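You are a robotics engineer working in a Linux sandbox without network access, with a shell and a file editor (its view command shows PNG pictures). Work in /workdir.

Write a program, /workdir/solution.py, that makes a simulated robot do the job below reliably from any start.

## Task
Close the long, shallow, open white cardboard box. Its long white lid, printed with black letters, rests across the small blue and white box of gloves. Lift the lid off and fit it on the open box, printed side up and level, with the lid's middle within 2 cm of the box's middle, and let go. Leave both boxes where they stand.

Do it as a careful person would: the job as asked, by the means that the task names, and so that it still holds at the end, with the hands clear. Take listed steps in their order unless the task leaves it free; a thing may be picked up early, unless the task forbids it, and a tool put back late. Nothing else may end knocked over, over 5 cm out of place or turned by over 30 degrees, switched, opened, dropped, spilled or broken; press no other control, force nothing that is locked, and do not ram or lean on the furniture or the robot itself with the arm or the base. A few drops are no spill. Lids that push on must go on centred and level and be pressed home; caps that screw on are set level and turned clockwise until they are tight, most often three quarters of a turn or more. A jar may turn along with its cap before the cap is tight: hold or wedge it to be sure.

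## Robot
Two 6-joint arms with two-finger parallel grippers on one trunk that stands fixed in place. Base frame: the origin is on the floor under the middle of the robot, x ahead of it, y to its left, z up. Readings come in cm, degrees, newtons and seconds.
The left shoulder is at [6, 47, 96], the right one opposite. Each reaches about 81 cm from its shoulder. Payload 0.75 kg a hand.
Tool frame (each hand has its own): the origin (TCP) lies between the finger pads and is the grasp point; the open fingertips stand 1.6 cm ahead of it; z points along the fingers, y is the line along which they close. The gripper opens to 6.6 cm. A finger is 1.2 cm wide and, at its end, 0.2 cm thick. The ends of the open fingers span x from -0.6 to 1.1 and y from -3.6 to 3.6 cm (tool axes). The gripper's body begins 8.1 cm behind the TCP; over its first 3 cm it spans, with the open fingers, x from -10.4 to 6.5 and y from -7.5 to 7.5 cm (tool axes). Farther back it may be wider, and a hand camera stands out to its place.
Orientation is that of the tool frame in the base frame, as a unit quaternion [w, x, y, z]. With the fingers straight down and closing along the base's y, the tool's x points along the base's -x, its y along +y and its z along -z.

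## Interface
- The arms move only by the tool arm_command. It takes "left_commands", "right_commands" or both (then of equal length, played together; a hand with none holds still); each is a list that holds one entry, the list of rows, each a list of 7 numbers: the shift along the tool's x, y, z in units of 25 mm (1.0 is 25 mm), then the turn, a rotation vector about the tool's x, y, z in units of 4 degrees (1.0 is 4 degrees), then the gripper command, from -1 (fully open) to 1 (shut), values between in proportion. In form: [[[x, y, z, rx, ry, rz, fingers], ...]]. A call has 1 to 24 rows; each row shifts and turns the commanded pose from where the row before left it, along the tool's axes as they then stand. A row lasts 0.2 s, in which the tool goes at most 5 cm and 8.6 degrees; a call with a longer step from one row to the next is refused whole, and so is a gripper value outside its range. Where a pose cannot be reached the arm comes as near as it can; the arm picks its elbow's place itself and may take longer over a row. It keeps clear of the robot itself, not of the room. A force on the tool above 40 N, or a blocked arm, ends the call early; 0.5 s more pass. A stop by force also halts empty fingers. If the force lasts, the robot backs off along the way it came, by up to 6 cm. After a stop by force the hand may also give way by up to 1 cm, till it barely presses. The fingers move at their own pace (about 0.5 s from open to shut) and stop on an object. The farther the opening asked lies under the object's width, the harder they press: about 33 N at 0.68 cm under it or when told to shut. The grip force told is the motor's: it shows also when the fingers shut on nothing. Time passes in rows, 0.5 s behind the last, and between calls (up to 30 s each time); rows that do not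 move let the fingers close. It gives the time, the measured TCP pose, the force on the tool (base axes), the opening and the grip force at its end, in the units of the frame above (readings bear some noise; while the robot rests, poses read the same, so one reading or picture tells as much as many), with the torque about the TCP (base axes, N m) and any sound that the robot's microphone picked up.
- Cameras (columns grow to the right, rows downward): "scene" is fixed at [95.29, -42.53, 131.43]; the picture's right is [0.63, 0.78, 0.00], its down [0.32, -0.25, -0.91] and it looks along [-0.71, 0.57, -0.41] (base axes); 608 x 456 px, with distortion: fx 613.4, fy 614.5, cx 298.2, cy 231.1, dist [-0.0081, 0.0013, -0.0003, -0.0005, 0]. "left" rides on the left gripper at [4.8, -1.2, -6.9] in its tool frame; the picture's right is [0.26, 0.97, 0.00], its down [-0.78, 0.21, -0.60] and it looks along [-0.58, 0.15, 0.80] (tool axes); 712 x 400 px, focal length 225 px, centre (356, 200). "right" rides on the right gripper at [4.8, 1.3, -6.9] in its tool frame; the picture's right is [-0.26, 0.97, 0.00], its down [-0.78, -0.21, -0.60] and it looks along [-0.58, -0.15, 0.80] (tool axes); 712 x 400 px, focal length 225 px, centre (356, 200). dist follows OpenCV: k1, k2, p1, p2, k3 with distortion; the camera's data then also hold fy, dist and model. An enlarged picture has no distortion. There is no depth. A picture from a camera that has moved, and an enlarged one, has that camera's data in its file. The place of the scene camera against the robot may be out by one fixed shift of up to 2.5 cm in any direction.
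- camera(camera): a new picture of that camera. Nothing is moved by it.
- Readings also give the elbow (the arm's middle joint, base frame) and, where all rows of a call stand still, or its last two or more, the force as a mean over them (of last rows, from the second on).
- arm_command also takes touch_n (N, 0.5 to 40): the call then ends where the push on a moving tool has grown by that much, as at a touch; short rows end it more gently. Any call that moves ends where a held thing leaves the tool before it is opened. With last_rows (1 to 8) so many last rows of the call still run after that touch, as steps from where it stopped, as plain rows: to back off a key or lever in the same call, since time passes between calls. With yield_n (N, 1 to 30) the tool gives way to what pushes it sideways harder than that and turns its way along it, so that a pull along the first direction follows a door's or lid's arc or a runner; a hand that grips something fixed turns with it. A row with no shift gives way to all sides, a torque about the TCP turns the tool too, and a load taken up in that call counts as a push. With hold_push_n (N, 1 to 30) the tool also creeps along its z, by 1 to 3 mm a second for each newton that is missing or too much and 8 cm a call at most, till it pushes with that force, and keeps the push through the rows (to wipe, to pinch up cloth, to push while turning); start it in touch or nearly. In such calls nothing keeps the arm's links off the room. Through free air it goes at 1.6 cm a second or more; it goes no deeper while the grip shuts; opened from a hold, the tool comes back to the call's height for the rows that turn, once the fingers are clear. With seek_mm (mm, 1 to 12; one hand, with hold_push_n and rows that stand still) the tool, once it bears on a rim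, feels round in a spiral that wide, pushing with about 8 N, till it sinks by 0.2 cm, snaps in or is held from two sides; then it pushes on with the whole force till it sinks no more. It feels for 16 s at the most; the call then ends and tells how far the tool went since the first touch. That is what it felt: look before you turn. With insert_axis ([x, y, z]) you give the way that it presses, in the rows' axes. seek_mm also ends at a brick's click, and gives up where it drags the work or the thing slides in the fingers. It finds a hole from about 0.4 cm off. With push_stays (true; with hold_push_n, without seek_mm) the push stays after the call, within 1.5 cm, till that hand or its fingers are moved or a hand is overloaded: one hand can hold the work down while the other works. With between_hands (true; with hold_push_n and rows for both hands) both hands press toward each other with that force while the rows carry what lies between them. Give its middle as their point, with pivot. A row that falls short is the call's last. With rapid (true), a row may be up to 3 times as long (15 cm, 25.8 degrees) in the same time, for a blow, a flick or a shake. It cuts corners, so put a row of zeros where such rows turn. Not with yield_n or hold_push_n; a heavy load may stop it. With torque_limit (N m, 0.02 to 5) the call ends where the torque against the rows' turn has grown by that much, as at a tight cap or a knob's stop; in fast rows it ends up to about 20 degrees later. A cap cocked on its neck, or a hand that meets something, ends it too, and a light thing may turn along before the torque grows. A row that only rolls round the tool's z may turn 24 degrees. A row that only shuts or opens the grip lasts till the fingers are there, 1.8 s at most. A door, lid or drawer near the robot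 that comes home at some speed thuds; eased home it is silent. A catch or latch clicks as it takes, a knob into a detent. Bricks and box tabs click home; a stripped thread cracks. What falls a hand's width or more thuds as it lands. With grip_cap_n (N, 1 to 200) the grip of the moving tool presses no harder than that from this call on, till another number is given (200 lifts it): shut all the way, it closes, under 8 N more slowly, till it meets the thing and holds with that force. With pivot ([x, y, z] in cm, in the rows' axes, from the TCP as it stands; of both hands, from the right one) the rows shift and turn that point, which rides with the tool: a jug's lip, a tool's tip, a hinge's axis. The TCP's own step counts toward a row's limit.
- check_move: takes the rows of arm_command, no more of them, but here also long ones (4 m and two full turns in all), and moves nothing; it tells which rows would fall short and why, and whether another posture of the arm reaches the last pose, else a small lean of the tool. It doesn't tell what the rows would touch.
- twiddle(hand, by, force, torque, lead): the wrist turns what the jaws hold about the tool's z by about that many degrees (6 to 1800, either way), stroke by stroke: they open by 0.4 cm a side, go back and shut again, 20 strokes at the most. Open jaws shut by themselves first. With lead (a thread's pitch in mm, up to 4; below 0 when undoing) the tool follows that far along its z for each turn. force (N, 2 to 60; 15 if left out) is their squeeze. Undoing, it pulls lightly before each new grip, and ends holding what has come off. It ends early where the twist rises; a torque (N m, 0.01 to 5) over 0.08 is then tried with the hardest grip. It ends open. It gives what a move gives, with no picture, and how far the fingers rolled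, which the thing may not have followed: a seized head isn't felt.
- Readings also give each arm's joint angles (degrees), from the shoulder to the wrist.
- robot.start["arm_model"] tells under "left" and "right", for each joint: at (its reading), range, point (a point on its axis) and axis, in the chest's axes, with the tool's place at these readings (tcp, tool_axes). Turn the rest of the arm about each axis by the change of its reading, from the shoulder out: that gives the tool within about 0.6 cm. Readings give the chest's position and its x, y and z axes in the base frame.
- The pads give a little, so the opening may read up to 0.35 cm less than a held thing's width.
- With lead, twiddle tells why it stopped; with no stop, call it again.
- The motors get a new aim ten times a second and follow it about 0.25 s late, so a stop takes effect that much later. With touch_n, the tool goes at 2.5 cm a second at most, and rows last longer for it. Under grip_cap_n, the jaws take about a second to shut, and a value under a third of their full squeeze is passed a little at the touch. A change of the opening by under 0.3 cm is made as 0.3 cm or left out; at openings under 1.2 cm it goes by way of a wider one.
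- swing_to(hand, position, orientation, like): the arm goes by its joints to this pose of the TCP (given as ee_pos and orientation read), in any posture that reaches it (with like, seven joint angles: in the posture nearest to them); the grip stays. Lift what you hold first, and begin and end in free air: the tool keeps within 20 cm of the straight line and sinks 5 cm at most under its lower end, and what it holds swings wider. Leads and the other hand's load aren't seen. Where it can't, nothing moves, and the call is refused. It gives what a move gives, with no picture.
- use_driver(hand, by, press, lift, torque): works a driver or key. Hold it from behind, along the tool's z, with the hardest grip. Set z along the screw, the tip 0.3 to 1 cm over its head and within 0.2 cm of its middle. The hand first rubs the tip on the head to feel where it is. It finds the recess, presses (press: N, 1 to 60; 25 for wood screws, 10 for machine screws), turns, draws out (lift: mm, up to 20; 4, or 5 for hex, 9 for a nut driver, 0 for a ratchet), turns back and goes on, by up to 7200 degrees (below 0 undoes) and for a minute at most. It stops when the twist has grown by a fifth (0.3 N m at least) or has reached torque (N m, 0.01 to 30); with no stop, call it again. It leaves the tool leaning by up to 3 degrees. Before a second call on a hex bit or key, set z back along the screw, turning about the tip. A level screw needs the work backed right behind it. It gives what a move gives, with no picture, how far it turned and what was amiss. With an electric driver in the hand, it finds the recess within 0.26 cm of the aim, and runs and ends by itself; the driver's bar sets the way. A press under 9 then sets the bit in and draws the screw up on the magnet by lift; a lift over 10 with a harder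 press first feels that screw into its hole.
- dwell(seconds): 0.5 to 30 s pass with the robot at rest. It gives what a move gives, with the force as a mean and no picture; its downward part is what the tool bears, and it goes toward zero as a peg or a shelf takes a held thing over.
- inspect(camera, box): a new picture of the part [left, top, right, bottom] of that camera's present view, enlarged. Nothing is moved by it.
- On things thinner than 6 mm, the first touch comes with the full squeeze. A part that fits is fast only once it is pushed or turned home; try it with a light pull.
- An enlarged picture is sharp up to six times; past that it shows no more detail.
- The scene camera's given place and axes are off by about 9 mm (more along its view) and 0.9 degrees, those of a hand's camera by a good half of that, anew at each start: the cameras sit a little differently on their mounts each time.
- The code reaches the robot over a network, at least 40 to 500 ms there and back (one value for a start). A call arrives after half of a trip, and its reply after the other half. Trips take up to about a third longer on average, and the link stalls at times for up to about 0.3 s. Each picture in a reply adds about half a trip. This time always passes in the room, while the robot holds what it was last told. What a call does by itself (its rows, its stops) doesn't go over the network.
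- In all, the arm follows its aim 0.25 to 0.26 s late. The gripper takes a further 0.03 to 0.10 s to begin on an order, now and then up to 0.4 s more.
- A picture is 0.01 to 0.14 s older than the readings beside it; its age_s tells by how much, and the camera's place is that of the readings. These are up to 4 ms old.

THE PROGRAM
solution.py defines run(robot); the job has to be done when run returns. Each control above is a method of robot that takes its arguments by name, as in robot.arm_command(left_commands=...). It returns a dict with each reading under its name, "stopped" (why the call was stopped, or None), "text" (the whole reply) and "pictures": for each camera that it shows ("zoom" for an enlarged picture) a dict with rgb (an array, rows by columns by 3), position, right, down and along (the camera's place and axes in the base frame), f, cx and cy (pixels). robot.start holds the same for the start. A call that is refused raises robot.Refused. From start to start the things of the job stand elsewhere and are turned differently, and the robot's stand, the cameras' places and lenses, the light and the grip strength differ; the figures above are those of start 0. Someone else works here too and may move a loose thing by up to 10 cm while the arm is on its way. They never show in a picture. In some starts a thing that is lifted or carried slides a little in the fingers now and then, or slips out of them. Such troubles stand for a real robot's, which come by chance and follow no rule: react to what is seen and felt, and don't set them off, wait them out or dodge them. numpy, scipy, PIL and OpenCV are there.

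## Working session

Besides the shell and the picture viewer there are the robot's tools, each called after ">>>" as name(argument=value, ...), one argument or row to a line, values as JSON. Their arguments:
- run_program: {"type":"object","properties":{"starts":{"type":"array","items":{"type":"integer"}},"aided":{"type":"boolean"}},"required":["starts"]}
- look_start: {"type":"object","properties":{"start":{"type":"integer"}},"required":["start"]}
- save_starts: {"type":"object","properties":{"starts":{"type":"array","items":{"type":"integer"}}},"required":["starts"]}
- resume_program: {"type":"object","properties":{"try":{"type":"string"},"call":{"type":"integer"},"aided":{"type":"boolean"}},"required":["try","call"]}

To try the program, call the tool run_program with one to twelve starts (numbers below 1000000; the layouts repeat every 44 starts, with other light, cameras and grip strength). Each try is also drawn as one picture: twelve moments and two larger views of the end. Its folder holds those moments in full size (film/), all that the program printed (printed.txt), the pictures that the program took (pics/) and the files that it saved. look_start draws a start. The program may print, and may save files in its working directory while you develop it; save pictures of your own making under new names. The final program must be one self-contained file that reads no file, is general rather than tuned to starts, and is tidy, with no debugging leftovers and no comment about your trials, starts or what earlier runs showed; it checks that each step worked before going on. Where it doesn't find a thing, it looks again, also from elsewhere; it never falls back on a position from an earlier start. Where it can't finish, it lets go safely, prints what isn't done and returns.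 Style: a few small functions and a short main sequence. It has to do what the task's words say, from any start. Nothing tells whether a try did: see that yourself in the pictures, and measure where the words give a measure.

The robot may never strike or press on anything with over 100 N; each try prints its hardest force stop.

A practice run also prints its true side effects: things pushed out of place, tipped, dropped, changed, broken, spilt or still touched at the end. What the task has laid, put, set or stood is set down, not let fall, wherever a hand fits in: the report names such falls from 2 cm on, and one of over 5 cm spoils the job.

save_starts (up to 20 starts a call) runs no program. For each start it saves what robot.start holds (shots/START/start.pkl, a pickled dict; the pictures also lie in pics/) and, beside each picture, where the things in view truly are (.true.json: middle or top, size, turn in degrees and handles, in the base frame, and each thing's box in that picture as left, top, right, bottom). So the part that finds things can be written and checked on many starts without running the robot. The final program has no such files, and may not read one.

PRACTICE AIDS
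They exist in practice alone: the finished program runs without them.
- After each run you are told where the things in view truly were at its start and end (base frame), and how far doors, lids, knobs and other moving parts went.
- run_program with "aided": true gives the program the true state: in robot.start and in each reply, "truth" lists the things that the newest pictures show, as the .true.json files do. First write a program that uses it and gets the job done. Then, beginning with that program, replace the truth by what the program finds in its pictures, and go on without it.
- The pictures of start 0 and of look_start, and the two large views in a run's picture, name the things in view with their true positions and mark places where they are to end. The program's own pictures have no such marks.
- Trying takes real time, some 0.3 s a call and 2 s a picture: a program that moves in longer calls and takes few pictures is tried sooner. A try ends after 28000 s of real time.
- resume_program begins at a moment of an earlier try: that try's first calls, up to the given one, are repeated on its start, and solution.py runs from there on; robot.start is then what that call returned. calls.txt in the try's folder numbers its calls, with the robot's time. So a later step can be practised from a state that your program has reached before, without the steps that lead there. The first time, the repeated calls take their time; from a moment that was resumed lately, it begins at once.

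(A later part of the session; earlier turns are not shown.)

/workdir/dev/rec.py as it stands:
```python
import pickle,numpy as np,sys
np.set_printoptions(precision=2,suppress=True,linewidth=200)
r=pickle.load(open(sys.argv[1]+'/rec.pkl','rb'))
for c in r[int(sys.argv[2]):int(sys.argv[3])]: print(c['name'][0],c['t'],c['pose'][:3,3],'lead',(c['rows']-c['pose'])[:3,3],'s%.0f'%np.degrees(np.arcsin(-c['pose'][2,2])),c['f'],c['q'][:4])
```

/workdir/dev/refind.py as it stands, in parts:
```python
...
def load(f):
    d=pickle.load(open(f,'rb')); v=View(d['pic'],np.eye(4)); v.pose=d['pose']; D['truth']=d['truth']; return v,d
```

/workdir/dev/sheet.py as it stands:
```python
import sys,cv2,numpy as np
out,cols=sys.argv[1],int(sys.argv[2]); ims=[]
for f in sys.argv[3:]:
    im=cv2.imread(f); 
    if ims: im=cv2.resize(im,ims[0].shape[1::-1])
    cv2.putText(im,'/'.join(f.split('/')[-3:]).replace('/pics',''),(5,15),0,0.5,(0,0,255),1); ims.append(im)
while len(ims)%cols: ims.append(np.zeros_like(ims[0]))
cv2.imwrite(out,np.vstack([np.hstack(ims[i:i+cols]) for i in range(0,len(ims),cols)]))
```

>>> run_program(
  starts=[88,90,92,93,94,95,97,98,100,101,102,103],
  aided=true,
)

```text
start 88: the program ran to its end; ended at 153 s after 85 calls; force stops 0; side effects: none; picture: runs/046_start88/film.png
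truly, at the start (base frame, cm): chart paper box lid middle [54.0, -5.1, 98.2], turned 0.0 degrees; chart paper box middle [44.8, 19.5, 91.6], turned -170.0 degrees; centrifuge power button middle [58.7, -56.4, 92.6], slid to -0.0 (shut 0.0, open 0.2); box of nitrile gloves middle [54.0, -5.1, 93.3], turned -90.0 degrees; centrifuge lid middle [72.9, -48.0, 107.6], turned to -0.0 degrees (shut 0.0, open 100.0); centrifuge middle [73.2, -48.0, 98.0], turned -90.0 degrees
truly, at the end (base frame, cm): chart paper box lid middle [44.3, 19.4, 91.9], turned 11.0 degrees; chart paper box middle [44.2, 19.5, 91.6], turned -169.0 degrees; box of nitrile gloves middle [54.0, -5.1, 93.3], turned -90.0 degrees
truly, parts that move: centrifuge power button slides from 0 (shut) to 2 (open) mm: -0 at the start, -0 to -0 on the way, -0 at the end; centrifuge lid turns from 0 (shut) to 100 (open) degrees: -0 at the start, -0 to -0 on the way, -0 at the end

start 90: the program ran to its end; ended at 186 s after 107 calls; force stops 0; side effects: none; picture: runs/046_start90/film.png
truly, at the start (base frame, cm): chart paper box lid middle [54.0, -9.0, 98.2], turned 0.0 degrees; chart paper box middle [65.2, 16.2, 91.6], turned -5.0 degrees; box of nitrile gloves middle [54.0, -9.0, 93.3], turned -90.0 degrees; centrifuge speed knob middle [58.1, -36.0, 93.2], turned to 0.0 degrees (shut 0.0, open 270.0)
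truly, at the end (base frame, cm): chart paper box lid middle [64.8, 16.6, 91.9], turned -3.0 degrees; chart paper box middle [64.7, 16.6, 91.6], turned -3.0 degrees; box of nitrile gloves middle [54.0, -9.0, 93.3], turned -90.0 degrees; centrifuge lid middle [72.9, -33.0, 107.6], turned to -0.0 degrees (shut 0.0, open 100.0); centrifuge middle [73.2, -33.0, 98.0], turned -90.0 degrees
truly, parts that move: centrifuge speed knob turns from 0 (shut) to 270 (open) degrees: 0 at the start, 0 to 0 on the way, 0 at the end; centrifuge lid turns from 0 (shut) to 100 (open) degrees: -0 at the start, -0 to -0 on the way, -0 at the end; centrifuge power button slides from 0 (shut) to 2 (open) mm: -0 at the start, -0 to -0 on the way, -0 at the end

start 92: the program ran to its end; ended at 219 s after 116 calls; force stops 0; side effects: none; picture: runs/046_start92/film.png
truly, at the start (base frame, cm): chart paper box lid middle [44.0, -7.9, 98.2], turned 0.0 degrees; chart paper box middle [39.0, 19.4, 91.6], turned -22.0 degrees; box of nitrile gloves middle [44.0, -7.9, 93.3], turned -90.0 degrees
truly, at the end (base frame, cm): chart paper box lid middle [38.5, 20.0, 91.9], turned -21.0 degrees; chart paper box middle [38.4, 20.0, 91.6], turned -21.0 degrees; box of nitrile gloves middle [44.0, -7.9, 93.3], turned -90.0 degrees; steel bath lid middle [46.5, 51.0, 120.7], turned -90.0 degrees
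truly, parts that move: centrifuge lid turns from 0 (shut) to 100 (open) degrees: -0 at the start, -0 to -0 on the way, -0 at the end; centrifuge speed knob turns from 0 (shut) to 270 (open) degrees: 0 at the start, 0 to 0 on the way, 0 at the end; centrifuge power button slides from 0 (shut) to 2 (open) mm: -0 at the start, -0 to -0 on the way, -0 at the end
Trouble: it found no way there; nothing moved

start 93: the program ran to its end; ended at 173 s after 110 calls; force stops 0; side effects: none; picture: runs/046_start93/film.png
truly, at the start (base frame, cm): chart paper box lid middle [41.0, -18.0, 98.2], turned 0.0 degrees; chart paper box middle [40.1, 21.8, 91.6], turned 179.0 degrees; centrifuge power button middle [48.7, -61.4, 92.6], slid to -0.0 (shut 0.0, open 0.2); centrifuge speed knob middle [48.0, -56.0, 93.2], turned to 0.0 degrees (shut 0.0, open 270.0); box of nitrile gloves middle [41.0, -18.0, 93.3], turned -90.0 degrees; centrifuge lid middle [62.9, -53.0, 107.6], turned to -0.0 degrees (shut 0.0, open 100.0); centrifuge middle [63.2, -53.0, 98.0], turned -90.0 degrees
truly, at the end (base frame, cm): chart paper box lid middle [39.1, 21.8, 91.9], turned 2.0 degrees; chart paper box middle [39.0, 21.7, 91.6], turned -178.0 degrees; box of nitrile gloves middle [41.0, -18.0, 93.3], turned -90.0 degrees; warming bath return hose middle [57.3, 38.0, 128.3]
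truly, parts that move: centrifuge power button slides from 0 (shut) to 2 (open) mm: -0 at the start, -0 to -0 on the way, -0 at the end; centrifuge speed knob turns from 0 (shut) to 270 (open) degrees: 0 at the start, 0 to 0 on the way, 0 at the end; centrifuge lid turns from 0 (shut) to 100 (open) degrees: -0 at the start, -0 to -0 on the way, -0 at the end

start 94: the program ran to its end; ended at 181 s after 99 calls; force stops 0; side effects: none; picture: runs/046_start94/film.png
truly, at the start (base frame, cm): chart paper box lid middle [49.0, -13.7, 98.2], turned 0.0 degrees; chart paper box middle [44.0, 12.2, 91.6], turned -159.0 degrees; centrifuge power button middle [53.7, -66.4, 92.6], slid to -0.0 (shut 0.0, open 0.2); centrifuge speed knob middle [53.0, -61.0, 93.2], turned to 0.0 degrees (shut 0.0, open 270.0); box of nitrile gloves middle [49.0, -13.7, 93.3], turned -90.0 degrees; centrifuge lid middle [67.9, -58.0, 107.6], turned to -0.0 degrees (shut 0.0, open 100.0); centrifuge middle [68.2, -58.0, 98.0], turned -90.0 degrees; steel bath lid middle [51.5, 46.0, 120.7], turned -90.0 degrees
truly, at the end (base frame, cm): chart paper box lid middle [43.7, 12.1, 91.9], turned 22.0 degrees; chart paper box middle [43.6, 12.1, 91.6], turned -158.0 degrees; steel bath lid middle [51.5, 46.0, 120.7], turned -90.0 degrees; warming bath return hose middle [62.3, 33.0, 128.3]; box of nitrile gloves middle [49.0, -13.7, 93.3], turned -90.0 degrees
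truly, parts that move: centrifuge power button slides from 0 (shut) to 2 (open) mm: -0 at the start, -0 to -0 on the way, -0 at the end; centrifuge speed knob turns from 0 (shut) to 270 (open) degrees: 0 at the start, 0 to 0 on the way, 0 at the end; centrifuge lid turns from 0 (shut) to 100 (open) degrees: -0 at the start, -0 to -0 on the way, -0 at the end

start 95: the program ran to its end; ended at 145 s after 81 calls; force stops 0; side effects: none; picture: runs/046_start95/film.png
truly, at the start (base frame, cm): chart paper box lid middle [59.2, -3.0, 98.2], turned 0.0 degrees; chart paper box middle [51.9, 26.8, 91.6], turned 6.0 degrees; centrifuge speed knob middle [53.0, -41.0, 93.2], turned to 0.0 degrees (shut 0.0, open 270.0); box of nitrile gloves middle [59.2, -3.0, 93.3], turned -90.0 degrees; centrifuge lid middle [67.9, -38.0, 107.6], turned to -0.0 degrees (shut 0.0, open 100.0); centrifuge middle [68.2, -38.0, 98.0], turned -90.0 degrees; warming bath return hose middle [62.3, 53.0, 128.3]
truly, at the end (base frame, cm): chart paper box lid middle [51.5, 27.0, 91.9], turned 9.0 degrees; chart paper box middle [51.4, 26.9, 91.6], turned 9.0 degrees; box of nitrile gloves middle [59.2, -3.0, 93.3], turned -90.0 degrees
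truly, parts that move: centrifuge speed knob turns from 0 (shut) to 270 (open) degrees: 0 at the start, 0 to 0 on the way, 0 at the end; centrifuge lid turns from 0 (shut) to 100 (open) degrees: -0 at the start, -0 to -0 on the way, -0 at the end

start 97: the program ran to its end; ended at 124 s after 85 calls; force stops 0; side effects: none; picture: runs/046_start97/film.png
truly, at the start (base frame, cm): chart paper box lid middle [50.6, -13.0, 98.2], turned 0.0 degrees; chart paper box middle [54.6, 21.8, 91.6], turned -31.0 degrees; centrifuge power button middle [58.7, -56.4, 92.6], slid to -0.0 (shut 0.0, open 0.2); centrifuge speed knob middle [58.0, -51.0, 93.2], turned to 0.0 degrees (shut 0.0, open 270.0); box of nitrile gloves middle [50.6, -13.0, 93.3], turned -90.0 degrees; centrifuge lid middle [72.9, -48.0, 107.6], turned to -0.0 degrees (shut 0.0, open 100.0)
truly, at the end (base frame, cm): chart paper box lid middle [51.6, -8.6, 98.2], turned -27.0 degrees; chart paper box middle [54.6, 21.8, 91.6], turned -31.0 degrees; box of nitrile gloves middle [50.6, -13.0, 93.3], turned -90.0 degrees
truly, parts that move: centrifuge power button slides from 0 (shut) to 2 (open) mm: -0 at the start, -0 to -0 on the way, -0 at the end; centrifuge speed knob turns from 0 (shut) to 270 (open) degrees: 0 at the start, 0 to 0 on the way, 0 at the end; centrifuge lid turns from 0 (shut) to 100 (open) degrees: -0 at the start, -0 to -0 on the way, -0 at the end
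Trouble: the lid is not where the hand should have it
Trouble: it found no way there; nothing moved
Trouble: it found no way there; nothing moved
Not done: the lid is not seated on the box.

start 98: the program ran to its end; ended at 112 s after 62 calls; force stops 0; side effects: none; picture: runs/046_start98/film.png
truly, at the start (base frame, cm): chart paper box lid middle [49.0, -16.3, 98.2], turned 0.0 degrees; chart paper box middle [50.3, 14.6, 91.6], turned -26.0 degrees; box of nitrile gloves middle [49.0, -16.3, 93.3], turned -90.0 degrees
truly, at the end (base frame, cm): chart paper box lid middle [49.0, -16.3, 98.2], turned 0.0 degrees; chart paper box middle [50.3, 14.6, 91.6], turned -26.0 degrees; box of nitrile gloves middle [49.0, -16.3, 93.3], turned -90.0 degrees; steel bath lid middle [51.5, 56.0, 120.7], turned -90.0 degrees
truly, parts that move: centrifuge lid turns from 0 (shut) to 100 (open) degrees: -0 at the start, -0 to -0 on the way, -0 at the end; centrifuge power button slides from 0 (shut) to 2 (open) mm: -0 at the start, -0 to -0 on the way, -0 at the end
Trouble: the lid is not where it was
Trouble: the lid is not where it was
Trouble: the lid is not where it was
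Not done: the lid is not seated on the box.

start 100: the program ran to its end; ended at 164 s after 109 calls; force stops 0; side effects: none; picture: runs/046_start100/film.png
truly, at the start (base frame, cm): chart paper box lid middle [51.4, -8.0, 98.2], turned 0.0 degrees; chart paper box middle [38.6, 23.7, 91.6], turned -6.0 degrees; centrifuge power button middle [48.7, -51.7, 92.6], slid to -0.0 (shut 0.0, open 0.2); centrifuge speed knob middle [48.0, -46.3, 93.2], turned to 0.0 degrees (shut 0.0, open 270.0); centrifuge lid middle [62.9, -43.1, 107.6], turned to -0.0 degrees (shut 0.0, open 100.0); centrifuge middle [63.1, -43.1, 98.0], turned -89.0 degrees; box of nitrile gloves middle [51.4, -8.0, 93.3], turned -90.0 degrees
truly, at the end (base frame, cm): chart paper box lid middle [38.3, 23.7, 91.9], turned -4.0 degrees; chart paper box middle [38.2, 23.8, 91.6], turned -4.0 degrees; box of nitrile gloves middle [51.4, -8.0, 93.3], turned -90.0 degrees
truly, parts that move: centrifuge power button slides from 0 (shut) to 2 (open) mm: -0 at the start, -0 to -0 on the way, -0 at the end; centrifuge speed knob turns from 0 (shut) to 270 (open) degrees: 0 at the start, 0 to 0 on the way, 0 at the end; centrifuge lid turns from 0 (shut) to 100 (open) degrees: -0 at the start, -0 to -0 on the way, -0 at the end

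start 101: the program ran to its end; ended at 191 s after 114 calls; force stops 0; side effects: none; picture: runs/046_start101/film.png
truly, at the start (base frame, cm): chart paper box lid middle [49.0, -7.2, 98.2], turned 0.0 degrees; chart paper box middle [50.0, 17.5, 91.6], turned -21.0 degrees; box of nitrile gloves middle [49.0, -7.2, 93.3], turned -90.0 degrees; warming bath return hose middle [62.3, 43.0, 128.3]; steel bath lid middle [51.5, 56.0, 120.7], turned -90.0 degrees
truly, at the end (base frame, cm): chart paper box lid middle [49.0, 18.2, 91.9], turned -19.0 degrees; chart paper box middle [48.9, 18.3, 91.6], turned -19.0 degrees; box of nitrile gloves middle [49.0, -7.2, 93.3], turned -90.0 degrees; steel bath lid middle [51.5, 56.0, 120.7], turned -90.0 degrees; warming bath return hose middle [62.3, 43.0, 128.3]
truly, parts that move: centrifuge lid turns from 0 (shut) to 100 (open) degrees: -0 at the start, -0 to -0 on the way, -0 at the end; centrifuge speed knob turns from 0 (shut) to 270 (open) degrees: 0 at the start, 0 to 0 on the way, 0 at the end; centrifuge power button slides from 0 (shut) to 2 (open) mm: -0 at the start, -0 to -0 on the way, -0 at the end

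start 102: the program ran to its end; ended at 61 s after 38 calls; force stops 0; side effects: none; picture: runs/046_start102/film.png
truly, at the start (base frame, cm): chart paper box lid middle [39.1, -8.0, 98.2], turned 0.0 degrees; chart paper box middle [41.3, 24.8, 91.6], turned -10.0 degrees; box of nitrile gloves middle [39.1, -8.0, 93.3], turned -90.0 degrees
truly, at the end (base frame, cm): chart paper box lid middle [39.1, -8.0, 98.2], turned 0.0 degrees; chart paper box middle [41.3, 24.8, 91.6], turned -10.0 degrees; box of nitrile gloves middle [39.1, -8.0, 93.3], turned -90.0 degrees
truly, parts that move: centrifuge lid turns from 0 (shut) to 100 (open) degrees: -0 at the start, -0 to -0 on the way, -0 at the end
Trouble: stopped in row 3 (right hand): the arm was blocked; the commanded pose is now the measured one
Trouble: stopped in row 3 (right hand): the arm was blocked; the commanded pose is now the measured one
Trouble: stopped in row 3 (right hand): the arm was blocked; the commanded pose is now the measured one
Not done: the lid is not seated on the box.

start 103: the program ran to its end; ended at 185 s after 118 calls; force stops 0; side effects: none; picture: runs/046_start103/film.png
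truly, at the start (base frame, cm): chart paper box lid middle [42.1, -18.0, 98.2], turned 0.0 degrees; chart paper box middle [53.6, 6.0, 91.6], turned -18.0 degrees; box of nitrile gloves middle [42.1, -18.0, 93.3], turned -90.0 degrees
truly, at the end (base frame, cm): chart paper box lid middle [53.9, 6.4, 91.9], turned -15.0 degrees; chart paper box middle [53.8, 6.4, 91.6], turned -15.0 degrees; box of nitrile gloves middle [42.1, -18.0, 93.3], turned -90.0 degrees; warming bath return hose middle [62.3, 38.0, 128.3]
truly, parts that move: centrifuge lid turns from 0 (shut) to 100 (open) degrees: -0 at the start, -0 to -0 on the way, -0 at the end
```

```bash
cd /workdir; for s in 97 98 102; do echo == $s; cut -c1-190 runs/046_start$s/log.txt | sed 's/  */ /g'; done; grep -n -B3 -A3 trouble runs/046_start92/log.txt | cut -c1-170
```

```text
== 97
L[50.6 -13.0 98.2] y0 t0 z[96.6 99.9] B[54.6 21.8] y-31.0
0 fingers m0.96 [-0.56 0.12 0.19] ypr -0.4 0.1 0.2
0 fingers m0.94 [ 0.33 0.27 -0.37] ypr 0.3 -0.0 -0.1
1 find box m0.78 sat0.00 [54.6 21.45 92.57] ypr -31.8 0.3 -0.7 
2 find box m0.77 sat0.00 [54.61 21.43 92.55] ypr -31.7 0.4 -0.7 
3 find lid m0.96 sat0.00 [ 50.35 -13.27 99.27] ypr -0.5 0.9 -0.2 
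4 find lid m0.96 sat0.00 [ 50.35 -13.27 99.26] ypr -0.5 0.8 -0.2 
plan left ((0, -45, -1), -35) [ 50.81 -13.16 99.51] ypr -0.5 0.0 -0.0 [55.04 21.69 92.95] ypr -31.7 0.0 -0.0
5 fingers m0.94 [ 0.03 -0. 0.05] ypr -0.5 0.1 0.1
6 find lid m0.86 sat0.00 [ 51.18 -13.76 102.58] ypr -0.2 -3.7 -1.0 off [ 0.53 -0.72 1.91]
7 find lid m0.74 sat0.00 [ 49.71 -15.73 102.45] ypr -4.3 -6.5 -1.2 off [-1.32 -0.7 -0.92]
8 find lid m0.91 sat0.00 [ 49.25 -15.55 101.9 ] ypr -3.3 -3.1 -0.7 off [-1.96 -0.82 -0.39]
9 near m0.73 v0.00 off [-0.82 -0.14 -0.38] ypr 0.1 -1.3 0.5
10 near m0.72 v0.00 off [ 0.09 0.04 -0.08] ypr 1.0 -0.5 0.6
pinched 38.8 [ 31.27 -14.77 98.88] s1 w 3.16 33.0 L[50.6 -12.9 98.4] y0 t1 z[96.4 100.3] B[54.6 21.8] y-31.0
set back 48.9 [35.73 -1.35 98.91] s4 w 3.15 32.5 L[52.5 -9.4 100.0] y-33 t2 z[97.7 102.3] B[54.6 21.8] y-31.0
left 54.3 [ 35. 3.78 116.21] s3 w 6.59 0.0 L[52.6 -9.4 98.2] y-34 t0 z[96.6 99.9] B[54.6 21.8] y-31.0
plan left ((-3, 45, 1), 0) [51.94 -9.67 99.51] ypr -35.5 0.0 -0.0 [55.04 21.69 92.95] ypr -31.7 0.0 -0.0
11 fingers m0.89 [0.18 0. 0.1 ] ypr 0.2 -0.1 0.1
12 find lid m0.90 sat0.00 [ 53.3 -10.5 102.95] ypr -34.0 -3.8 1.5 off [ 1.73 -0.32 2.27]
13 find lid m0.85 sat0.00 [ 51.78 -11.72 102.85] ypr -35.9 -4.0 1.4 off [-0.57 -1.29 -0.08]
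14 near m0.75 v0.00 off [-0.2 -0.37 -0.21] ypr 1.2 0.0 -0.4
15 near m0.88 v0.00 off [-0.13 0.1 -0.18] ypr -3.0 1.1 0.6
16 near m0.88 v0.00 off [-0.05 -0.08 -0.01] ypr -0.3 1.9 0.1
pinched 80.5 [35.46 -3.97 99.67] s1 w 3.21 33.3 L[52.5 -9.5 98.3] y-34 t0 z[96.6 100.0] B[54.6 21.8] y-31.0
17 find box m0.80 sat0.00 [54.79 21.54 92.97] ypr -31.9 0.2 -0.3 
18 find box m0.75 sat0.00 [54.74 21.56 92.99] ypr -32.0 0.1 -0.3 
19 find box m0.82 sat0.02 [54.7 21.57 92.95] ypr -32.0 0.0 -0.3 
20 find box m0.75 sat0.00 [54.7 21.57 92.96] ypr -32.0 0.1 -0.3 
lifted 92.0 [ 35.52 -3.97 102.82] s-0 w 3.18 32.7 L[52.6 -9.5 101.7] y-33 t1 z[99.7 103.6] B[54.6 21.8] y-31.0
21 find lid m0.46 sat0.00 [ 52.85 18.7 102.17] ypr -28.7 4.5 0.7 off [ 0.67 -1.2 1.12]
22 find lid m0.55 sat0.00 [ 53.07 18.65 102.08] ypr -27.8 6.0 0.1 off [ 0.91 -1.44 1.49]
23 find lid m0.51 sat0.00 [51.88 20.22 98.82] ypr -28.8 8.5 7.8 off [-1.03 -0.17 -0.89]
24 find lid m0.54 sat0.00 [51.84 20.27 99.11] ypr -28.1 6.3 4.0 off [-1.11 -0.49 -1.28]
25 find lid m0.51 sat0.00 [ 53.31 17.05 103.43] ypr -27.0 6.8 -3.6 off [ 2.08 -3.04 3.02]
set back 108.8 [35.38 -4.02 99.72] s1 w 3.21 33.7 L[52.4 -9.8 98.2] y-35 t0 z[96.5 99.9] B[54.6 21.8] y-31.0
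left 114.2 [ 30.38 -4.51 115.67] s3 w 6.59 0.1 L[51.6 -8.6 98.2] y-27 t0 z[96.6 99.9] B[54.6 21.8] y-31.0
trouble text=the lid is not where the hand should have it
trouble text=it found no way there; nothing moved
trouble text=it found no way there; nothing moved
== 98
L[49.0 -16.3 98.2] y0 t0 z[96.6 99.9] B[50.3 14.6] y-26.0
0 fingers m0.97 [-0.12 -0.48 1.01] ypr -0.0 -0.0 0.2
0 fingers m0.97 [ 0.38 -0.49 0.48] ypr -0.2 -0.1 -0.0
1 find box m0.82 sat0.00 [51.32 14. 92.29] ypr -23.8 -4.1 -0.2 
2 find box m0.80 sat0.00 [51.3 13.96 92.34] ypr -23.7 -4.1 -0.3 
3 find lid m0.92 sat0.00 [ 49.58 -16.9 99.09] ypr 1.9 -2.7 -2.0 
4 find lid m0.92 sat0.00 [ 49.57 -16.89 99.1 ] ypr 1.9 -2.7 -2.1 
plan right ((0, 15, -1), -35) [ 47.99 -15.75 99.43] ypr 1.9 -0.0 -0.0 [48.96 15.19 92.75] ypr -23.7 -0.0 -0.0
5 fingers m0.84 [-0.04 0.07 0.1 ] ypr 0.1 -0.2 -0.1
6 find lid m0.95 sat0.00 [ 49.32 -15.22 100.75] ypr 2.4 -1.6 -3.2 off [1.4 0.22 0.84]
7 find lid m0.00 sat0.02 
8 find lid m0.00 sat0.00 
trouble text=the lid is not where it was
9 find box m0.83 sat0.00 [50.89 15.03 91.19] ypr -24.4 -5.0 1.9 
10 find box m0.78 sat0.00 [50.92 14.96 91.28] ypr -24.4 -5.0 1.8 
11 find lid m0.64 sat0.00 [ 50.5 -17.82 99.7 ] ypr 6.1 2.4 3.2 
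12 find lid m0.88 sat0.00 [ 49.54 -16.85 99.05] ypr 1.8 -2.9 -1.9 
plan right ((0, 15, -1), -35) [ 47.84 -15.79 99.3 ] ypr 1.8 -0.0 -0.0 [47.4 15.24 90.88] ypr -24.3 -0.0 0.0
13 fingers m0.88 [-0.06 0.03 0.07] ypr 0.2 -0.2 -0.2
14 find lid m0.95 sat0.00 [ 49.34 -15.18 100.78] ypr 2.4 -1.5 -3.1 off [1.57 0.26 1. ]
15 find lid m0.00 sat0.00 
16 find lid m0.00 sat0.04 
trouble text=the lid is not where it was
17 find box m0.82 sat0.00 [50.89 15.02 91.19] ypr -24.4 -5.0 2.0 
18 find box m0.78 sat0.00 [50.92 14.97 91.29] ypr -24.4 -5.0 1.8 
19 find lid m0.87 sat0.00 [ 49.52 -16.83 99.03] ypr 1.8 -2.8 -1.9 
20 find lid m0.87 sat0.00 [ 49.51 -16.83 99.03] ypr 1.8 -2.9 -1.9 
plan right ((0, 15, -1), -35) [ 47.81 -15.78 99.28] ypr 1.7 -0.0 -0.0 [47.39 15.24 90.88] ypr -24.3 -0.0 0.0
21 fingers m0.85 [-0.04 0.05 0.09] ypr 0.2 -0.2 -0.2
22 find lid m0.95 sat0.00 [ 49.33 -15.21 100.77] ypr 2.4 -1.5 -3.2 off [1.59 0.22 1.02]
23 find lid m0.00 sat0.04 
24 find lid m0.00 sat0.00 
trouble text=the lid is not where it was
== 102
L[39.1 -8.0 98.2] y0 t0 z[96.6 99.9] B[41.3 24.8] y-10.0
0 fingers m0.97 [-0.18 0.13 -0.29] ypr -0.1 -0.2 -0.1
0 fingers m0.91 [-0.52 -0.03 0.36] ypr -0.7 0.0 0.5
1 find box m0.71 sat0.00 [41.59 25.53 91.08] ypr -15.6 5.4 -2.3 
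2 find box m0.66 sat0.00 [43.39 26.28 94.19] ypr -15.4 2.5 0.6 
3 find lid m0.88 sat0.00 [ 38.67 -6.24 100.53] ypr -4.9 3.3 0.5 
4 find lid m0.83 sat0.00 [ 38.56 -6.26 100.53] ypr -5.0 2.7 0.7 
plan left ((0, -30, -1), -20) [ 39.95 -6.74 100.19] ypr -5.1 0.0 0.0 [44.79 25.5 93.43] ypr -15.4 0.0 0.0
trouble text=stopped in row 3 (right hand): the arm was blocked; the commanded pose is now the measured one
5 find box m0.70 sat0.00 [43.21 26.35 94.39] ypr -15.4 2.4 0.7 
6 find box m0.66 sat0.00 [43.22 26.33 94.41] ypr -15.4 2.4 0.6 
7 find lid m0.99 sat0.00 [ 38.43 -6.22 100.66] ypr -5.2 2.2 1.2 
8 find lid m0.99 sat0.00 [ 38.45 -6.23 100.61] ypr -5.1 2.2 1.1 
plan left ((0, -30, -1), -20) [ 39.62 -6.93 100.31] ypr -5.2 0.0 0.0 [44.67 25.5 93.64] ypr -15.4 0.0 0.0
trouble text=stopped in row 3 (right hand): the arm was blocked; the commanded pose is now the measured one
9 find box m0.70 sat0.00 [43.17 26.3 94.35] ypr -15.4 2.4 0.7 
10 find box m0.66 sat0.00 [43.18 26.3 94.36] ypr -15.4 2.5 0.6 
11 find lid m0.99 sat0.00 [ 38.34 -6.28 100.6 ] ypr -5.2 2.2 1.1 
12 find lid m0.99 sat0.00 [ 38.35 -6.28 100.56] ypr -5.1 2.3 1.0 
plan left ((0, -30, -1), -20) [ 39.52 -6.95 100.3 ] ypr -5.1 0.0 0.0 [44.67 25.48 93.59] ypr -15.4 0.0 0.0
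trouble text=stopped in row 3 (right hand): the arm was blocked; the commanded pose is now the measured one
15-set back 54.2 [28.1   2.35 98.71] s3 w 3.18 33.0 L[43.5 -5.2 98.2] y-20 t0 z[96.5 99.9] B[39.0 19.4] y-22.0
16-left 61.0 [ 24.3    6.28 115.99] s6 w 6.57 0.0 L[43.4 -5.2 98.2] y-21 t0 z[96.6 99.9] B[39.0 19.4] y-22.0
17-plan left ((0, 30, 1), 0) [44.72 -5.68 99.19] ypr -20.2 0.0 -0.0 [39.44 19.6  92.24] ypr -22.5 0.0 -0.0
18:trouble text=it found no way there; nothing moved
19-10 find box m0.76 sat0.00 [38.46 18.97 91.73] ypr -22.4 1.3 -1.6 
20-11 find box m0.75 sat0.00 [38.45 18.93 91.8 ] ypr -22.5 1.1 -1.7 
21-12 find lid m0.92 sat0.00 [42.43 -5.39 98.88] ypr -21.4 1.8 -1.3 
```

View /workdir/runs/046_start102/film.png

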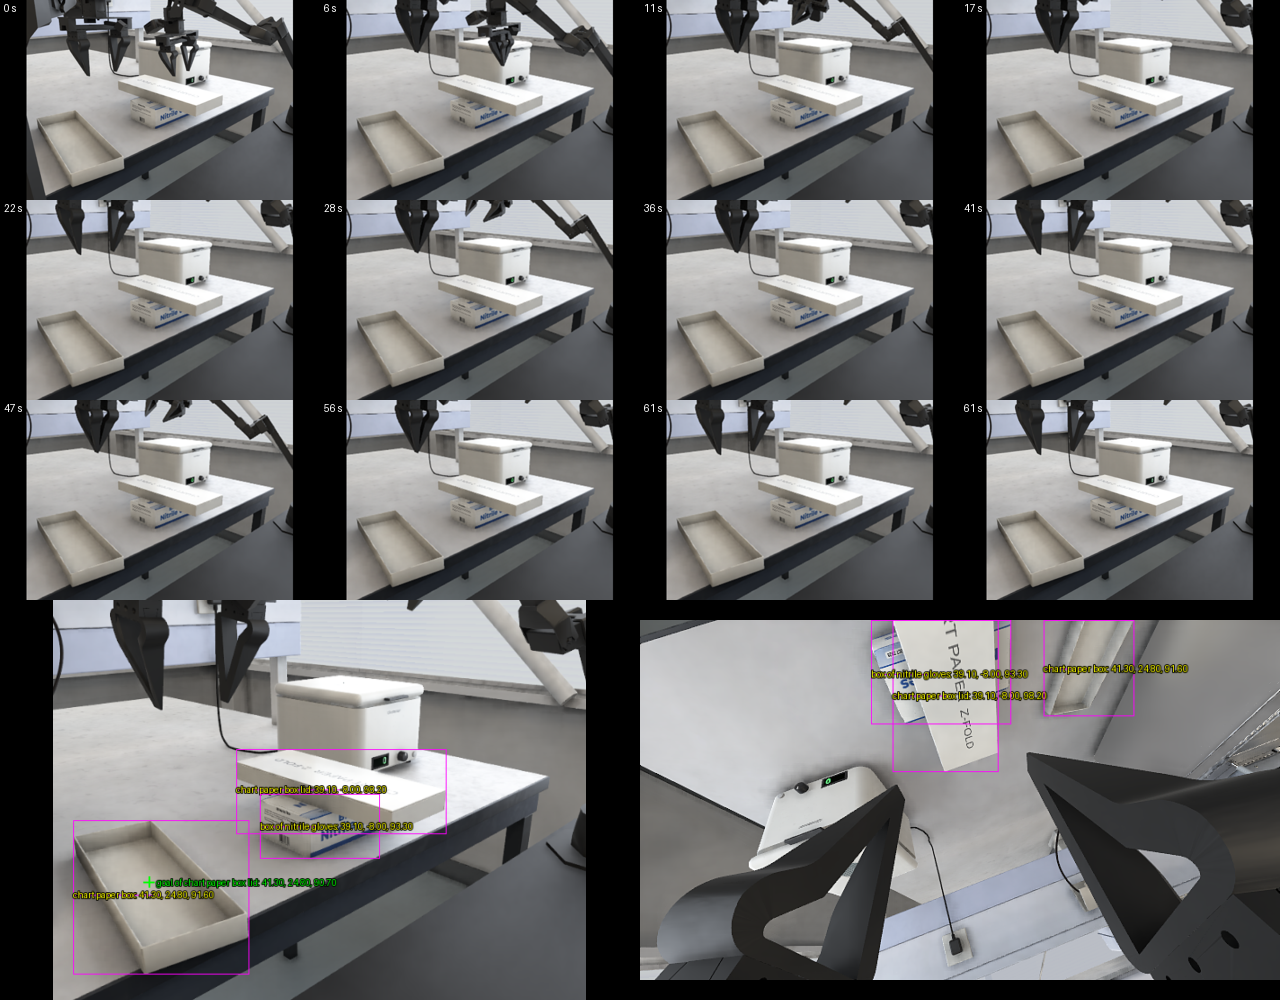

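```bash
cd /workdir; cut -c1-220 runs/046_start102/calls.txt | head -30; python3 dev/rec.py runs/046_start102 0 14; cut -c1-250 runs/046_start97/calls.txt | tail -12; python3 dev/rec.py runs/046_start97 50 70;  grep -n -i "refus\|no way" runs/046_start92/calls.txt | cut -c1-300
```

```text
1 1.6 s arm_command
2 3.0 s arm_command
3 4.5 s swing_to
4 5.9 s arm_command
5 7.9 s swing_to
6 8.0 s inspect
7 9.0 s inspect
8 11.5 s swing_to
9 11.6 s inspect
10 12.5 s inspect
11 16.9 s swing_to
12 18.6 s arm_command
13 20.4 s arm_command
14 22.1 s arm_command
15 23.0 s swing_to
16 24.6 s arm_command
17 26.6 s swing_to
18 26.8 s inspect
19 27.9 s inspect
20 30.4 s swing_to
21 30.6 s inspect
22 31.4 s inspect
23 35.7 s swing_to
24 37.8 s arm_command
25 39.5 s arm_command
26 41.2 s arm_command
27 42.0 s swing_to
28 43.7 s arm_command
29 45.7 s swing_to
30 45.9 s inspect
l 1.6 [ 26.82  22.85 123.26] lead [ 0.14 -0.2   0.8 ] s90 [-9.9, 12.6, -19.3] [49.3, 2.9, 0.0, 51.3]
r 3.0 [ 28.46  -2.72 111.09] lead [-1.59 -0.14  7.77] s89 [-1.1, -4.2, -4.1] [63.1, 42.7, 0.0, 12.7]
l 4.5 [ 20.22  27.6  119.66] lead [-0.22  0.4   0.34] s81 [6.3, -9.9, 12.9] [60.7, -19.3, 0.0, 83.4]
l 5.9 [ 20.22  27.62 119.55] lead [-0.22  0.38  0.45] s81 [6.5, -8.3, 12.4] [60.7, -19.3, 0.0, 83.6]
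r 7.9 [ 44.58  -7.5  121.03] lead [-1.71 -1.6   1.03] s43 [-12.6, -8.0, -19.1] [32.8, 44.1, 0.0, 0.6]
r 11.5 [ 45.26  -8.29 121.08] lead [ -5.65 -26.92   4.05] s43 [-13.5, -8.0, -20.7] [31.3, 43.9, 0.0, 1.1]
r 16.9 [ 30.73 -14.46 128.95] lead [-10.73 -13.54  -8.95] s63 [3.6, 5.2, -0.4] [58.6, 26.0, 0.0, 2.2]
r 18.6 [ 31.02 -14.14 128.55] lead [-11.02 -13.86  -8.55] s64 [-2.6, -7.1, -18.1] [58.5, 26.3, 0.0, 2.9]
l 20.4 [ 20.12  27.65 119.51] lead [-0.12  0.35  0.49] s81 [-0.6, 0.5, -2.1] [60.9, -19.5, 0.0, 83.9]
r 22.1 [ 30.7  -14.59 129.21] lead [ 0.32  0.45 -0.66] s63 [4.4, 6.9, 13.5] [58.6, 25.9, 0.0, 1.7]
l 23.0 [ 20.16  27.64 119.53] lead [-0.16  0.36  0.47] s81 [4.2, -7.6, 9.5] [61.1, -19.5, 0.0, 83.9]
l 24.6 [ 20.16  27.64 119.59] lead [-0.16  0.36  0.41] s81 [3.9, -10.5, 10.5] [60.9, -19.7, 0.0, 84.0]
r 26.6 [ 43.91  -8.15 123.06] lead [-1.04 -0.95 -1.  ] s42 [-6.0, -2.8, -1.2] [32.6, 41.6, 0.0, 1.0]
r 30.4 [ 44.74  -9.22 123.  ] lead [ -5.13 -25.99   2.13] s42 [-4.9, -1.7, -1.7] [30.8, 41.8, 0.0, 1.1]
72 107.4 s arm_command
73 108.8 s arm_command
74 110.2 s arm_command
75 112.0 s arm_command
76 114.2 s arm_command
77 115.5 s arm_command
78 116.7 s arm_command
79 118.9 s arm_command
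80 120.2 s arm_command
81 121.4 s arm_command
82 122.8 s arm_command
83 124.0 s arm_command
l 114.2 [ 30.38  -4.51 115.67] lead [-0.29  1.29  3.61] s3 [0.6, -2.9, -7.3] [85.1, 41.5, 0.0, 44.0]
l 115.5 [ 30.35  -4.49 115.81] lead [-0.26  1.27  3.47] s3 [-0.4, -1.4, -7.2] [85.1, 41.4, 0.0, 43.8]
l 116.7 [ 30.35  -4.27 116.54] lead [-0.26  1.09  3.14] s4 [2.0, -11.3, -3.2] [85.1, 40.9, 0.0, 43.4]
r 118.9 [ 41.37   1.8  118.47] lead [-0.41 -0.63  2.3 ] s38 [-6.4, -9.6, -9.1] [53.2, 19.8, 0.0, 53.7]
l 120.2 [ 30.3   -4.23 116.69] lead [-0.21  1.05  2.99] s4 [1.4, -11.6, -2.7] [85.2, 40.7, 0.0, 43.3]
r 121.4 [ 41.37   1.81 118.52] lead [-0.41 -0.64  2.25] s38 [-5.4, -8.4, -6.8] [53.2, 19.8, 0.0, 53.6]
l 122.8 [ 30.29  -4.19 116.81] lead [-0.2   1.01  2.87] s4 [1.6, -12.3, -2.1] [85.2, 40.6, 0.0, 43.3]
r 124.0 [ 41.38   1.83 118.57] lead [-0.42 -0.66  2.2 ] s38 [-3.8, -5.2, -5.5] [53.2, 19.8, 0.0, 53.5]
```

```bash
cd /workdir; python3 dev/sheet.py /tmp/a.png 3 runs/046_start97/d21_lid.jpg runs/046_start97/d22_lid.jpg runs/046_start97/d20_box.jpg runs/046_start98/d06_lid.jpg runs/046_start98/d07_lid.jpg runs/046_start98/d08_lid.jpg
```

```text
(no output)
```

View /tmp/a.png

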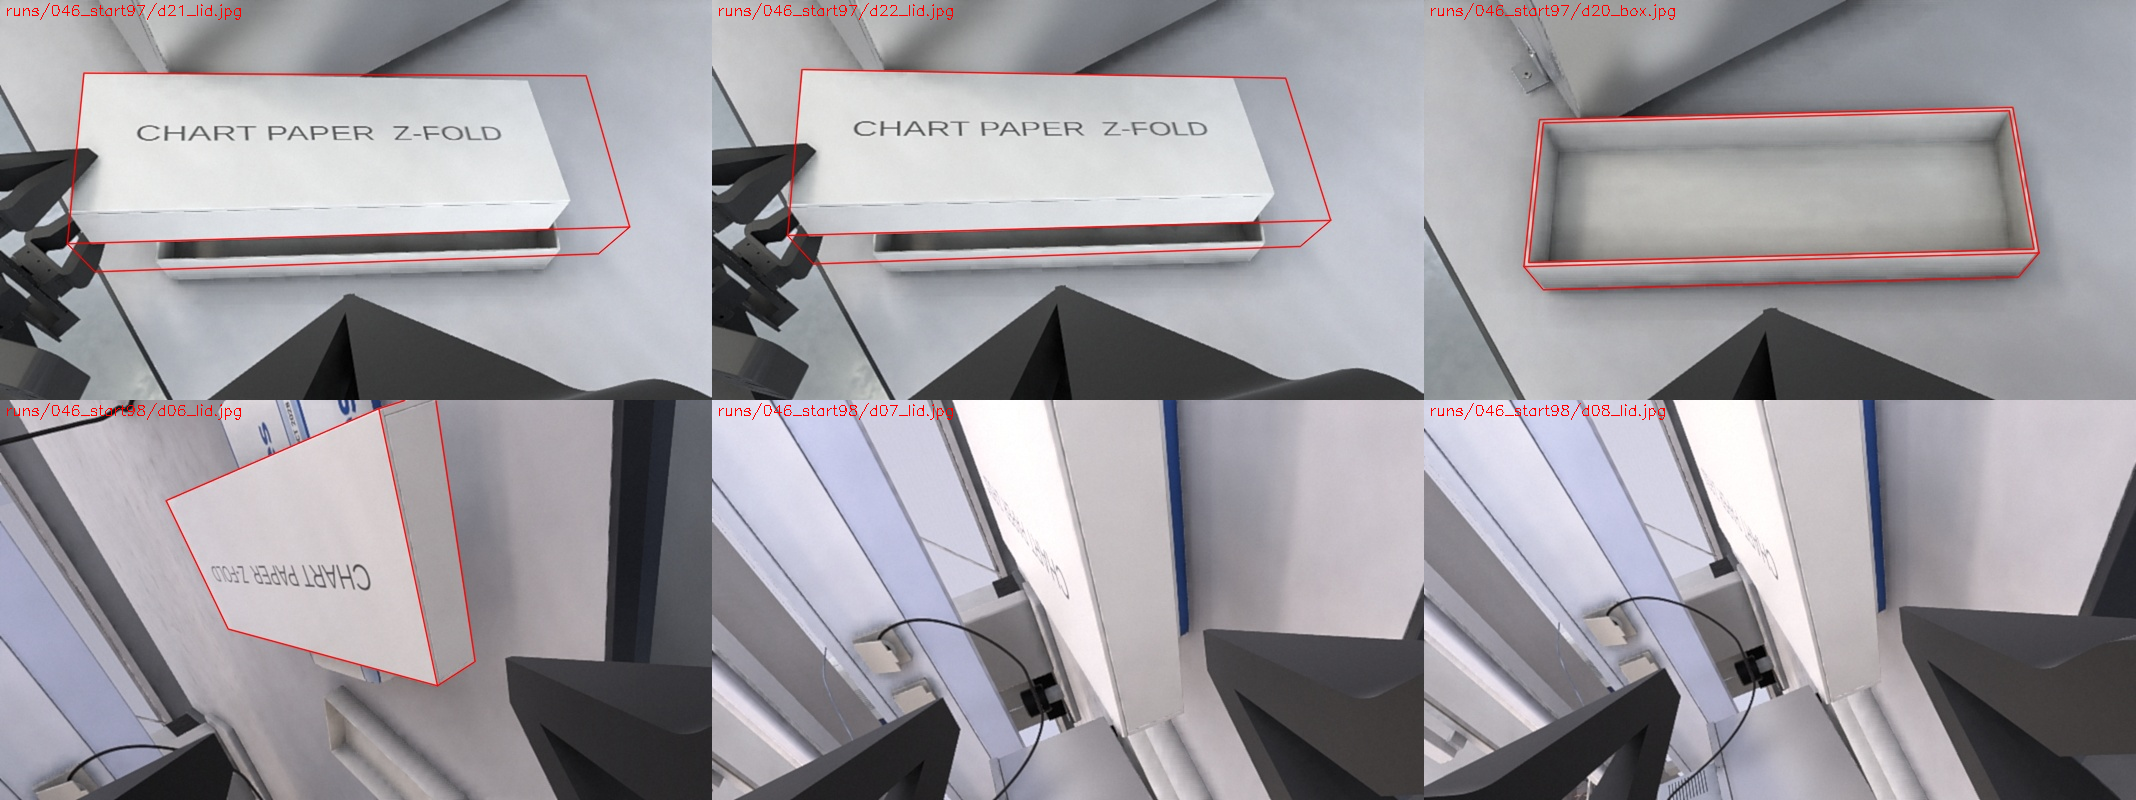

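```bash
cd /workdir; ls runs/046_start102/film runs/046_start102/pics | head -40; python3 - <<'E'
import pickle,numpy as np
s=pickle.load(open('shots/0/start.pkl','rb'))
for j in s['arm_model']['right']['joints'] if 'joints' in s['arm_model']['right'] else s['arm_model']['right']: print(j)
r=pickle.load(open('runs/046_start102/rec.pkl','rb'))
for x in r[:14]: print(x['name'],x['t'],x['q'],x['stopped'])
E
```

```text
runs/046_start102/film:
00_0s.png
01_6s.png
02_11s.png
03_17s.png
04_22s.png
05_28s.png
06_36s.png
07_41s.png
08_47s.png
09_56s.png
10_61s.png
11_61s.png

runs/046_start102/pics:
000_left.json
000_left.png
000_right.json
000_right.png
000_scene.json
000_scene.png
007_zoom.json
007_zoom.png
008_zoom.json
008_zoom.png
011_zoom.json
011_zoom.png
012_zoom.json
012_zoom.png
022_zoom.json
022_zoom.png
023_zoom.json
023_zoom.png
026_zoom.json
026_zoom.png
027_zoom.json
027_zoom.png
037_zoom.json
037_zoom.png
038_zoom.json
at
range
point
axis
slides
tcp
tool_axes
left 1.6 [49.3, 2.9, 0.0, 51.3, 0.0, 125.5, 48.8] None
right 3.0 [63.1, 42.7, 0.0, 12.7, 0.0, 124.0, 62.9] None
left 4.5 [60.7, -19.3, 0.0, 83.4, -9.0, 112.3, 56.6] None
left 5.9 [60.7, -19.3, 0.0, 83.6, -9.1, 112.2, 56.6] None
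right 7.9 [32.8, 44.1, 0.0, 0.6, 39.4, 102.8, 126.7] None
right 11.5 [31.3, 43.9, 0.0, 1.1, 40.5, 102.7, 127.8] None
right 16.9 [58.6, 26.0, 0.0, 2.2, -14.9, 126.7, 48.3] None
right 18.6 [58.5, 26.3, 0.0, 2.9, -15.1, 126.3, 48.5] stopped in row 3 (right hand): the arm was blocked; the commanded pose is now the measured one
left 20.4 [60.9, -19.5, 0.0, 83.9, -9.1, 112.1, 56.7] None
right 22.1 [58.6, 25.9, 0.0, 1.7, -15.1, 126.8, 48.5] None
left 23.0 [61.1, -19.5, 0.0, 83.9, -9.4, 112.0, 57.0] None
left 24.6 [60.9, -19.7, 0.0, 84.0, -9.1, 111.7, 57.0] None
right 26.6 [32.6, 41.6, 0.0, 1.0, 39.0, 102.7, 126.9] None
right 30.4 [30.8, 41.8, 0.0, 1.1, 40.5, 103.1, 127.7] None
```

```bash
cd /workdir; python3 - <<'E'
import pickle,numpy as np
s=pickle.load(open('shots/0/start.pkl','rb'))
print(s['arm_model']['right']['range'], s['arm_model']['right']['at'])
import glob
for p in sorted(glob.glob('shots/*/start.pkl'),key=lambda p:int(p.split('/')[1])):
    s=pickle.load(open(p,'rb'))
    print(p.split('/')[1], s['left_ee_pos'], s['left_joint angles'][:4], s['right_ee_pos'], s['right_joint angles'][:4])
E
python3 dev/sheet.py /tmp/a.png 3 runs/046_start102/film/0[0-5]*.png
```

```text
[[-175.0, 175.0], [-104.0, 70.0], [0.0, 0.0], [2.0, 178.0], [-175.0, 175.0], [-105.0, 126.0], [-175.0, 175.0]] [60.32, 16.29, 0.0, 63.09, 0.0, 101.21, 60.27]
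0 [34.67, 23.46, 108.67] [39.4, 3.0, 0.0, 81.3] [27.48, -9.3, 108.67] [60.3, 16.3, 0.0, 63.1]
1 [31.43, 16.42, 111.37] [50.2, 9.3, 0.0, 67.8] [34.65, -69.66, 107.51] [-38.3, 2.7, 0.0, 83.8]
2 [30.97, 17.28, 108.68] [49.9, 6.3, 0.0, 77.0] [34.22, -70.22, 107.31] [-39.4, 2.6, 0.0, 84.3]
3 [26.56, 11.75, 108.69] [59.7, 10.5, 0.0, 71.4] [34.5, -69.83, 107.2] [-38.7, 2.5, 0.0, 84.7]
4 [29.79, 19.22, 109.04] [49.5, 1.7, 0.0, 82.2] [35.96, -67.9, 107.65] [-34.9, 2.6, 0.0, 83.7]
5 [30.4, 18.19, 108.75] [49.7, 4.1, 0.0, 79.7] [33.86, -70.56, 107.7] [-40.1, 2.6, 0.0, 83.6]
6 [27.86, 8.22, 108.67] [60.6, 19.0, 0.0, 59.1] [32.35, -72.29, 107.56] [-43.8, 2.6, 0.0, 83.9]
7 [30.72, 17.65, 108.69] [49.9, 5.5, 0.0, 78.1] [37.33, -65.7, 107.27] [-30.8, 2.4, 0.0, 84.7]
8 [26.49, 11.9, 108.73] [59.7, 10.1, 0.0, 71.8] [34.73, -69.55, 107.43] [-38.1, 2.6, 0.0, 84.2]
9 [26.26, 12.22, 108.72] [59.7, 9.3, 0.0, 72.9] [34.7, -69.53, 107.43] [-38.1, 2.5, 0.0, 84.3]
10 [27.55, 9.17, 108.64] [60.3, 16.6, 0.0, 62.7] [25.35, -65.57, 111.9] [-43.8, -15.2, 0.0, 94.9]
11 [27.72, 8.52, 108.62] [60.5, 18.2, 0.0, 60.4] [26.77, -11.23, 108.7] [59.9, 11.6, 0.0, 69.8]
12 [29.7, 19.27, 108.69] [49.4, 1.7, 0.0, 82.8] [36.7, -66.93, 109.68] [-33.0, 3.2, 0.0, 79.1]
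13 [31.76, 15.85, 108.63] [50.4, 9.7, 0.0, 72.6] [35.2, -68.93, 107.63] [-36.9, 2.6, 0.0, 83.8]
14 [36.02, 30.14, 108.75] [29.4, -2.4, 0.0, 87.6] [37.24, -65.8, 107.39] [-31.0, 2.4, 0.0, 84.4]
15 [27.11, 10.34, 108.62] [60.0, 13.8, 0.0, 66.8] [29.82, -19.26, 113.7] [49.3, 3.5, 0.0, 70.8]
16 [33.66, 24.87, 108.78] [38.7, -0.4, 0.0, 85.2] [36.82, -66.51, 107.25] [-32.2, 2.5, 0.0, 84.6]
17 [27.28, 9.94, 108.62] [60.1, 14.8, 0.0, 65.4] [26.2, -12.44, 112.41] [59.7, 10.5, 0.0, 64.1]
18 [27.01, 10.45, 108.71] [60.0, 13.5, 0.0, 67.1] [31.27, -73.33, 107.46] [-46.1, 2.6, 0.0, 84.1]
19 [27.76, 8.69, 108.6] [60.4, 17.9, 0.0, 60.8] [30.49, -18.06, 108.76] [49.7, 4.4, 0.0, 79.3]
20 [34.95, 23.08, 108.75] [39.6, 3.8, 0.0, 80.2] [37.08, -66.17, 107.43] [-31.6, 2.6, 0.0, 84.2]
21 [26.2, 12.37, 108.69] [59.7, 8.9, 0.0, 73.5] [34.06, -70.35, 107.23] [-39.6, 2.6, 0.0, 84.6]
22 [27.45, 9.49, 112.51] [60.2, 18.3, 0.0, 52.5] [32.97, -71.64, 107.21] [-42.3, 2.6, 0.0, 84.6]
23 [31.54, 16.13, 108.66] [50.3, 9.0, 0.0, 73.5] [35.11, -69.06, 107.41] [-37.1, 2.6, 0.0, 84.2]
24 [34.99, 22.99, 108.75] [39.6, 4.0, 0.0, 79.9] [27.62, -8.79, 108.56] [60.5, 17.6, 0.0, 61.3]
25 [31.12, 35.01, 108.81] [25.6, -14.8, 0.0, 100.5] [39.66, -46.97, 108.42] [0.0, -3.8, 0.0, 89.9]
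26 [29.43, 19.78, 114.6] [49.3, 2.9, 0.0, 69.9] [35.91, -67.88, 107.43] [-34.9, 2.5, 0.0, 84.3]
27 [25.94, 13.03, 111.16] [59.6, 8.3, 0.0, 69.5] [28.02, -7.39, 108.59] [60.9, 21.0, 0.0, 56.2]
28 [27.17, 10.21, 108.62] [60.1, 14.2, 0.0, 66.3] [31.8, -72.82, 107.31] [-44.9, 2.6, 0.0, 84.3]
29 [26.89, 10.94, 108.66] [59.9, 12.5, 0.0, 68.7] [34.12, -70.2, 107.46] [-39.5, 2.5, 0.0, 84.3]
30 [30.72, 17.8, 108.76] [49.8, 5.2, 0.0, 78.3] [27.88, -8.02, 108.62] [60.7, 19.4, 0.0, 58.5]
31 [30.14, 28.98, 114.15] [36.6, -8.7, 0.0, 84.1] [28.82, -3.21, 108.59] [62.4, 34.0, 0.0, 34.5]
```

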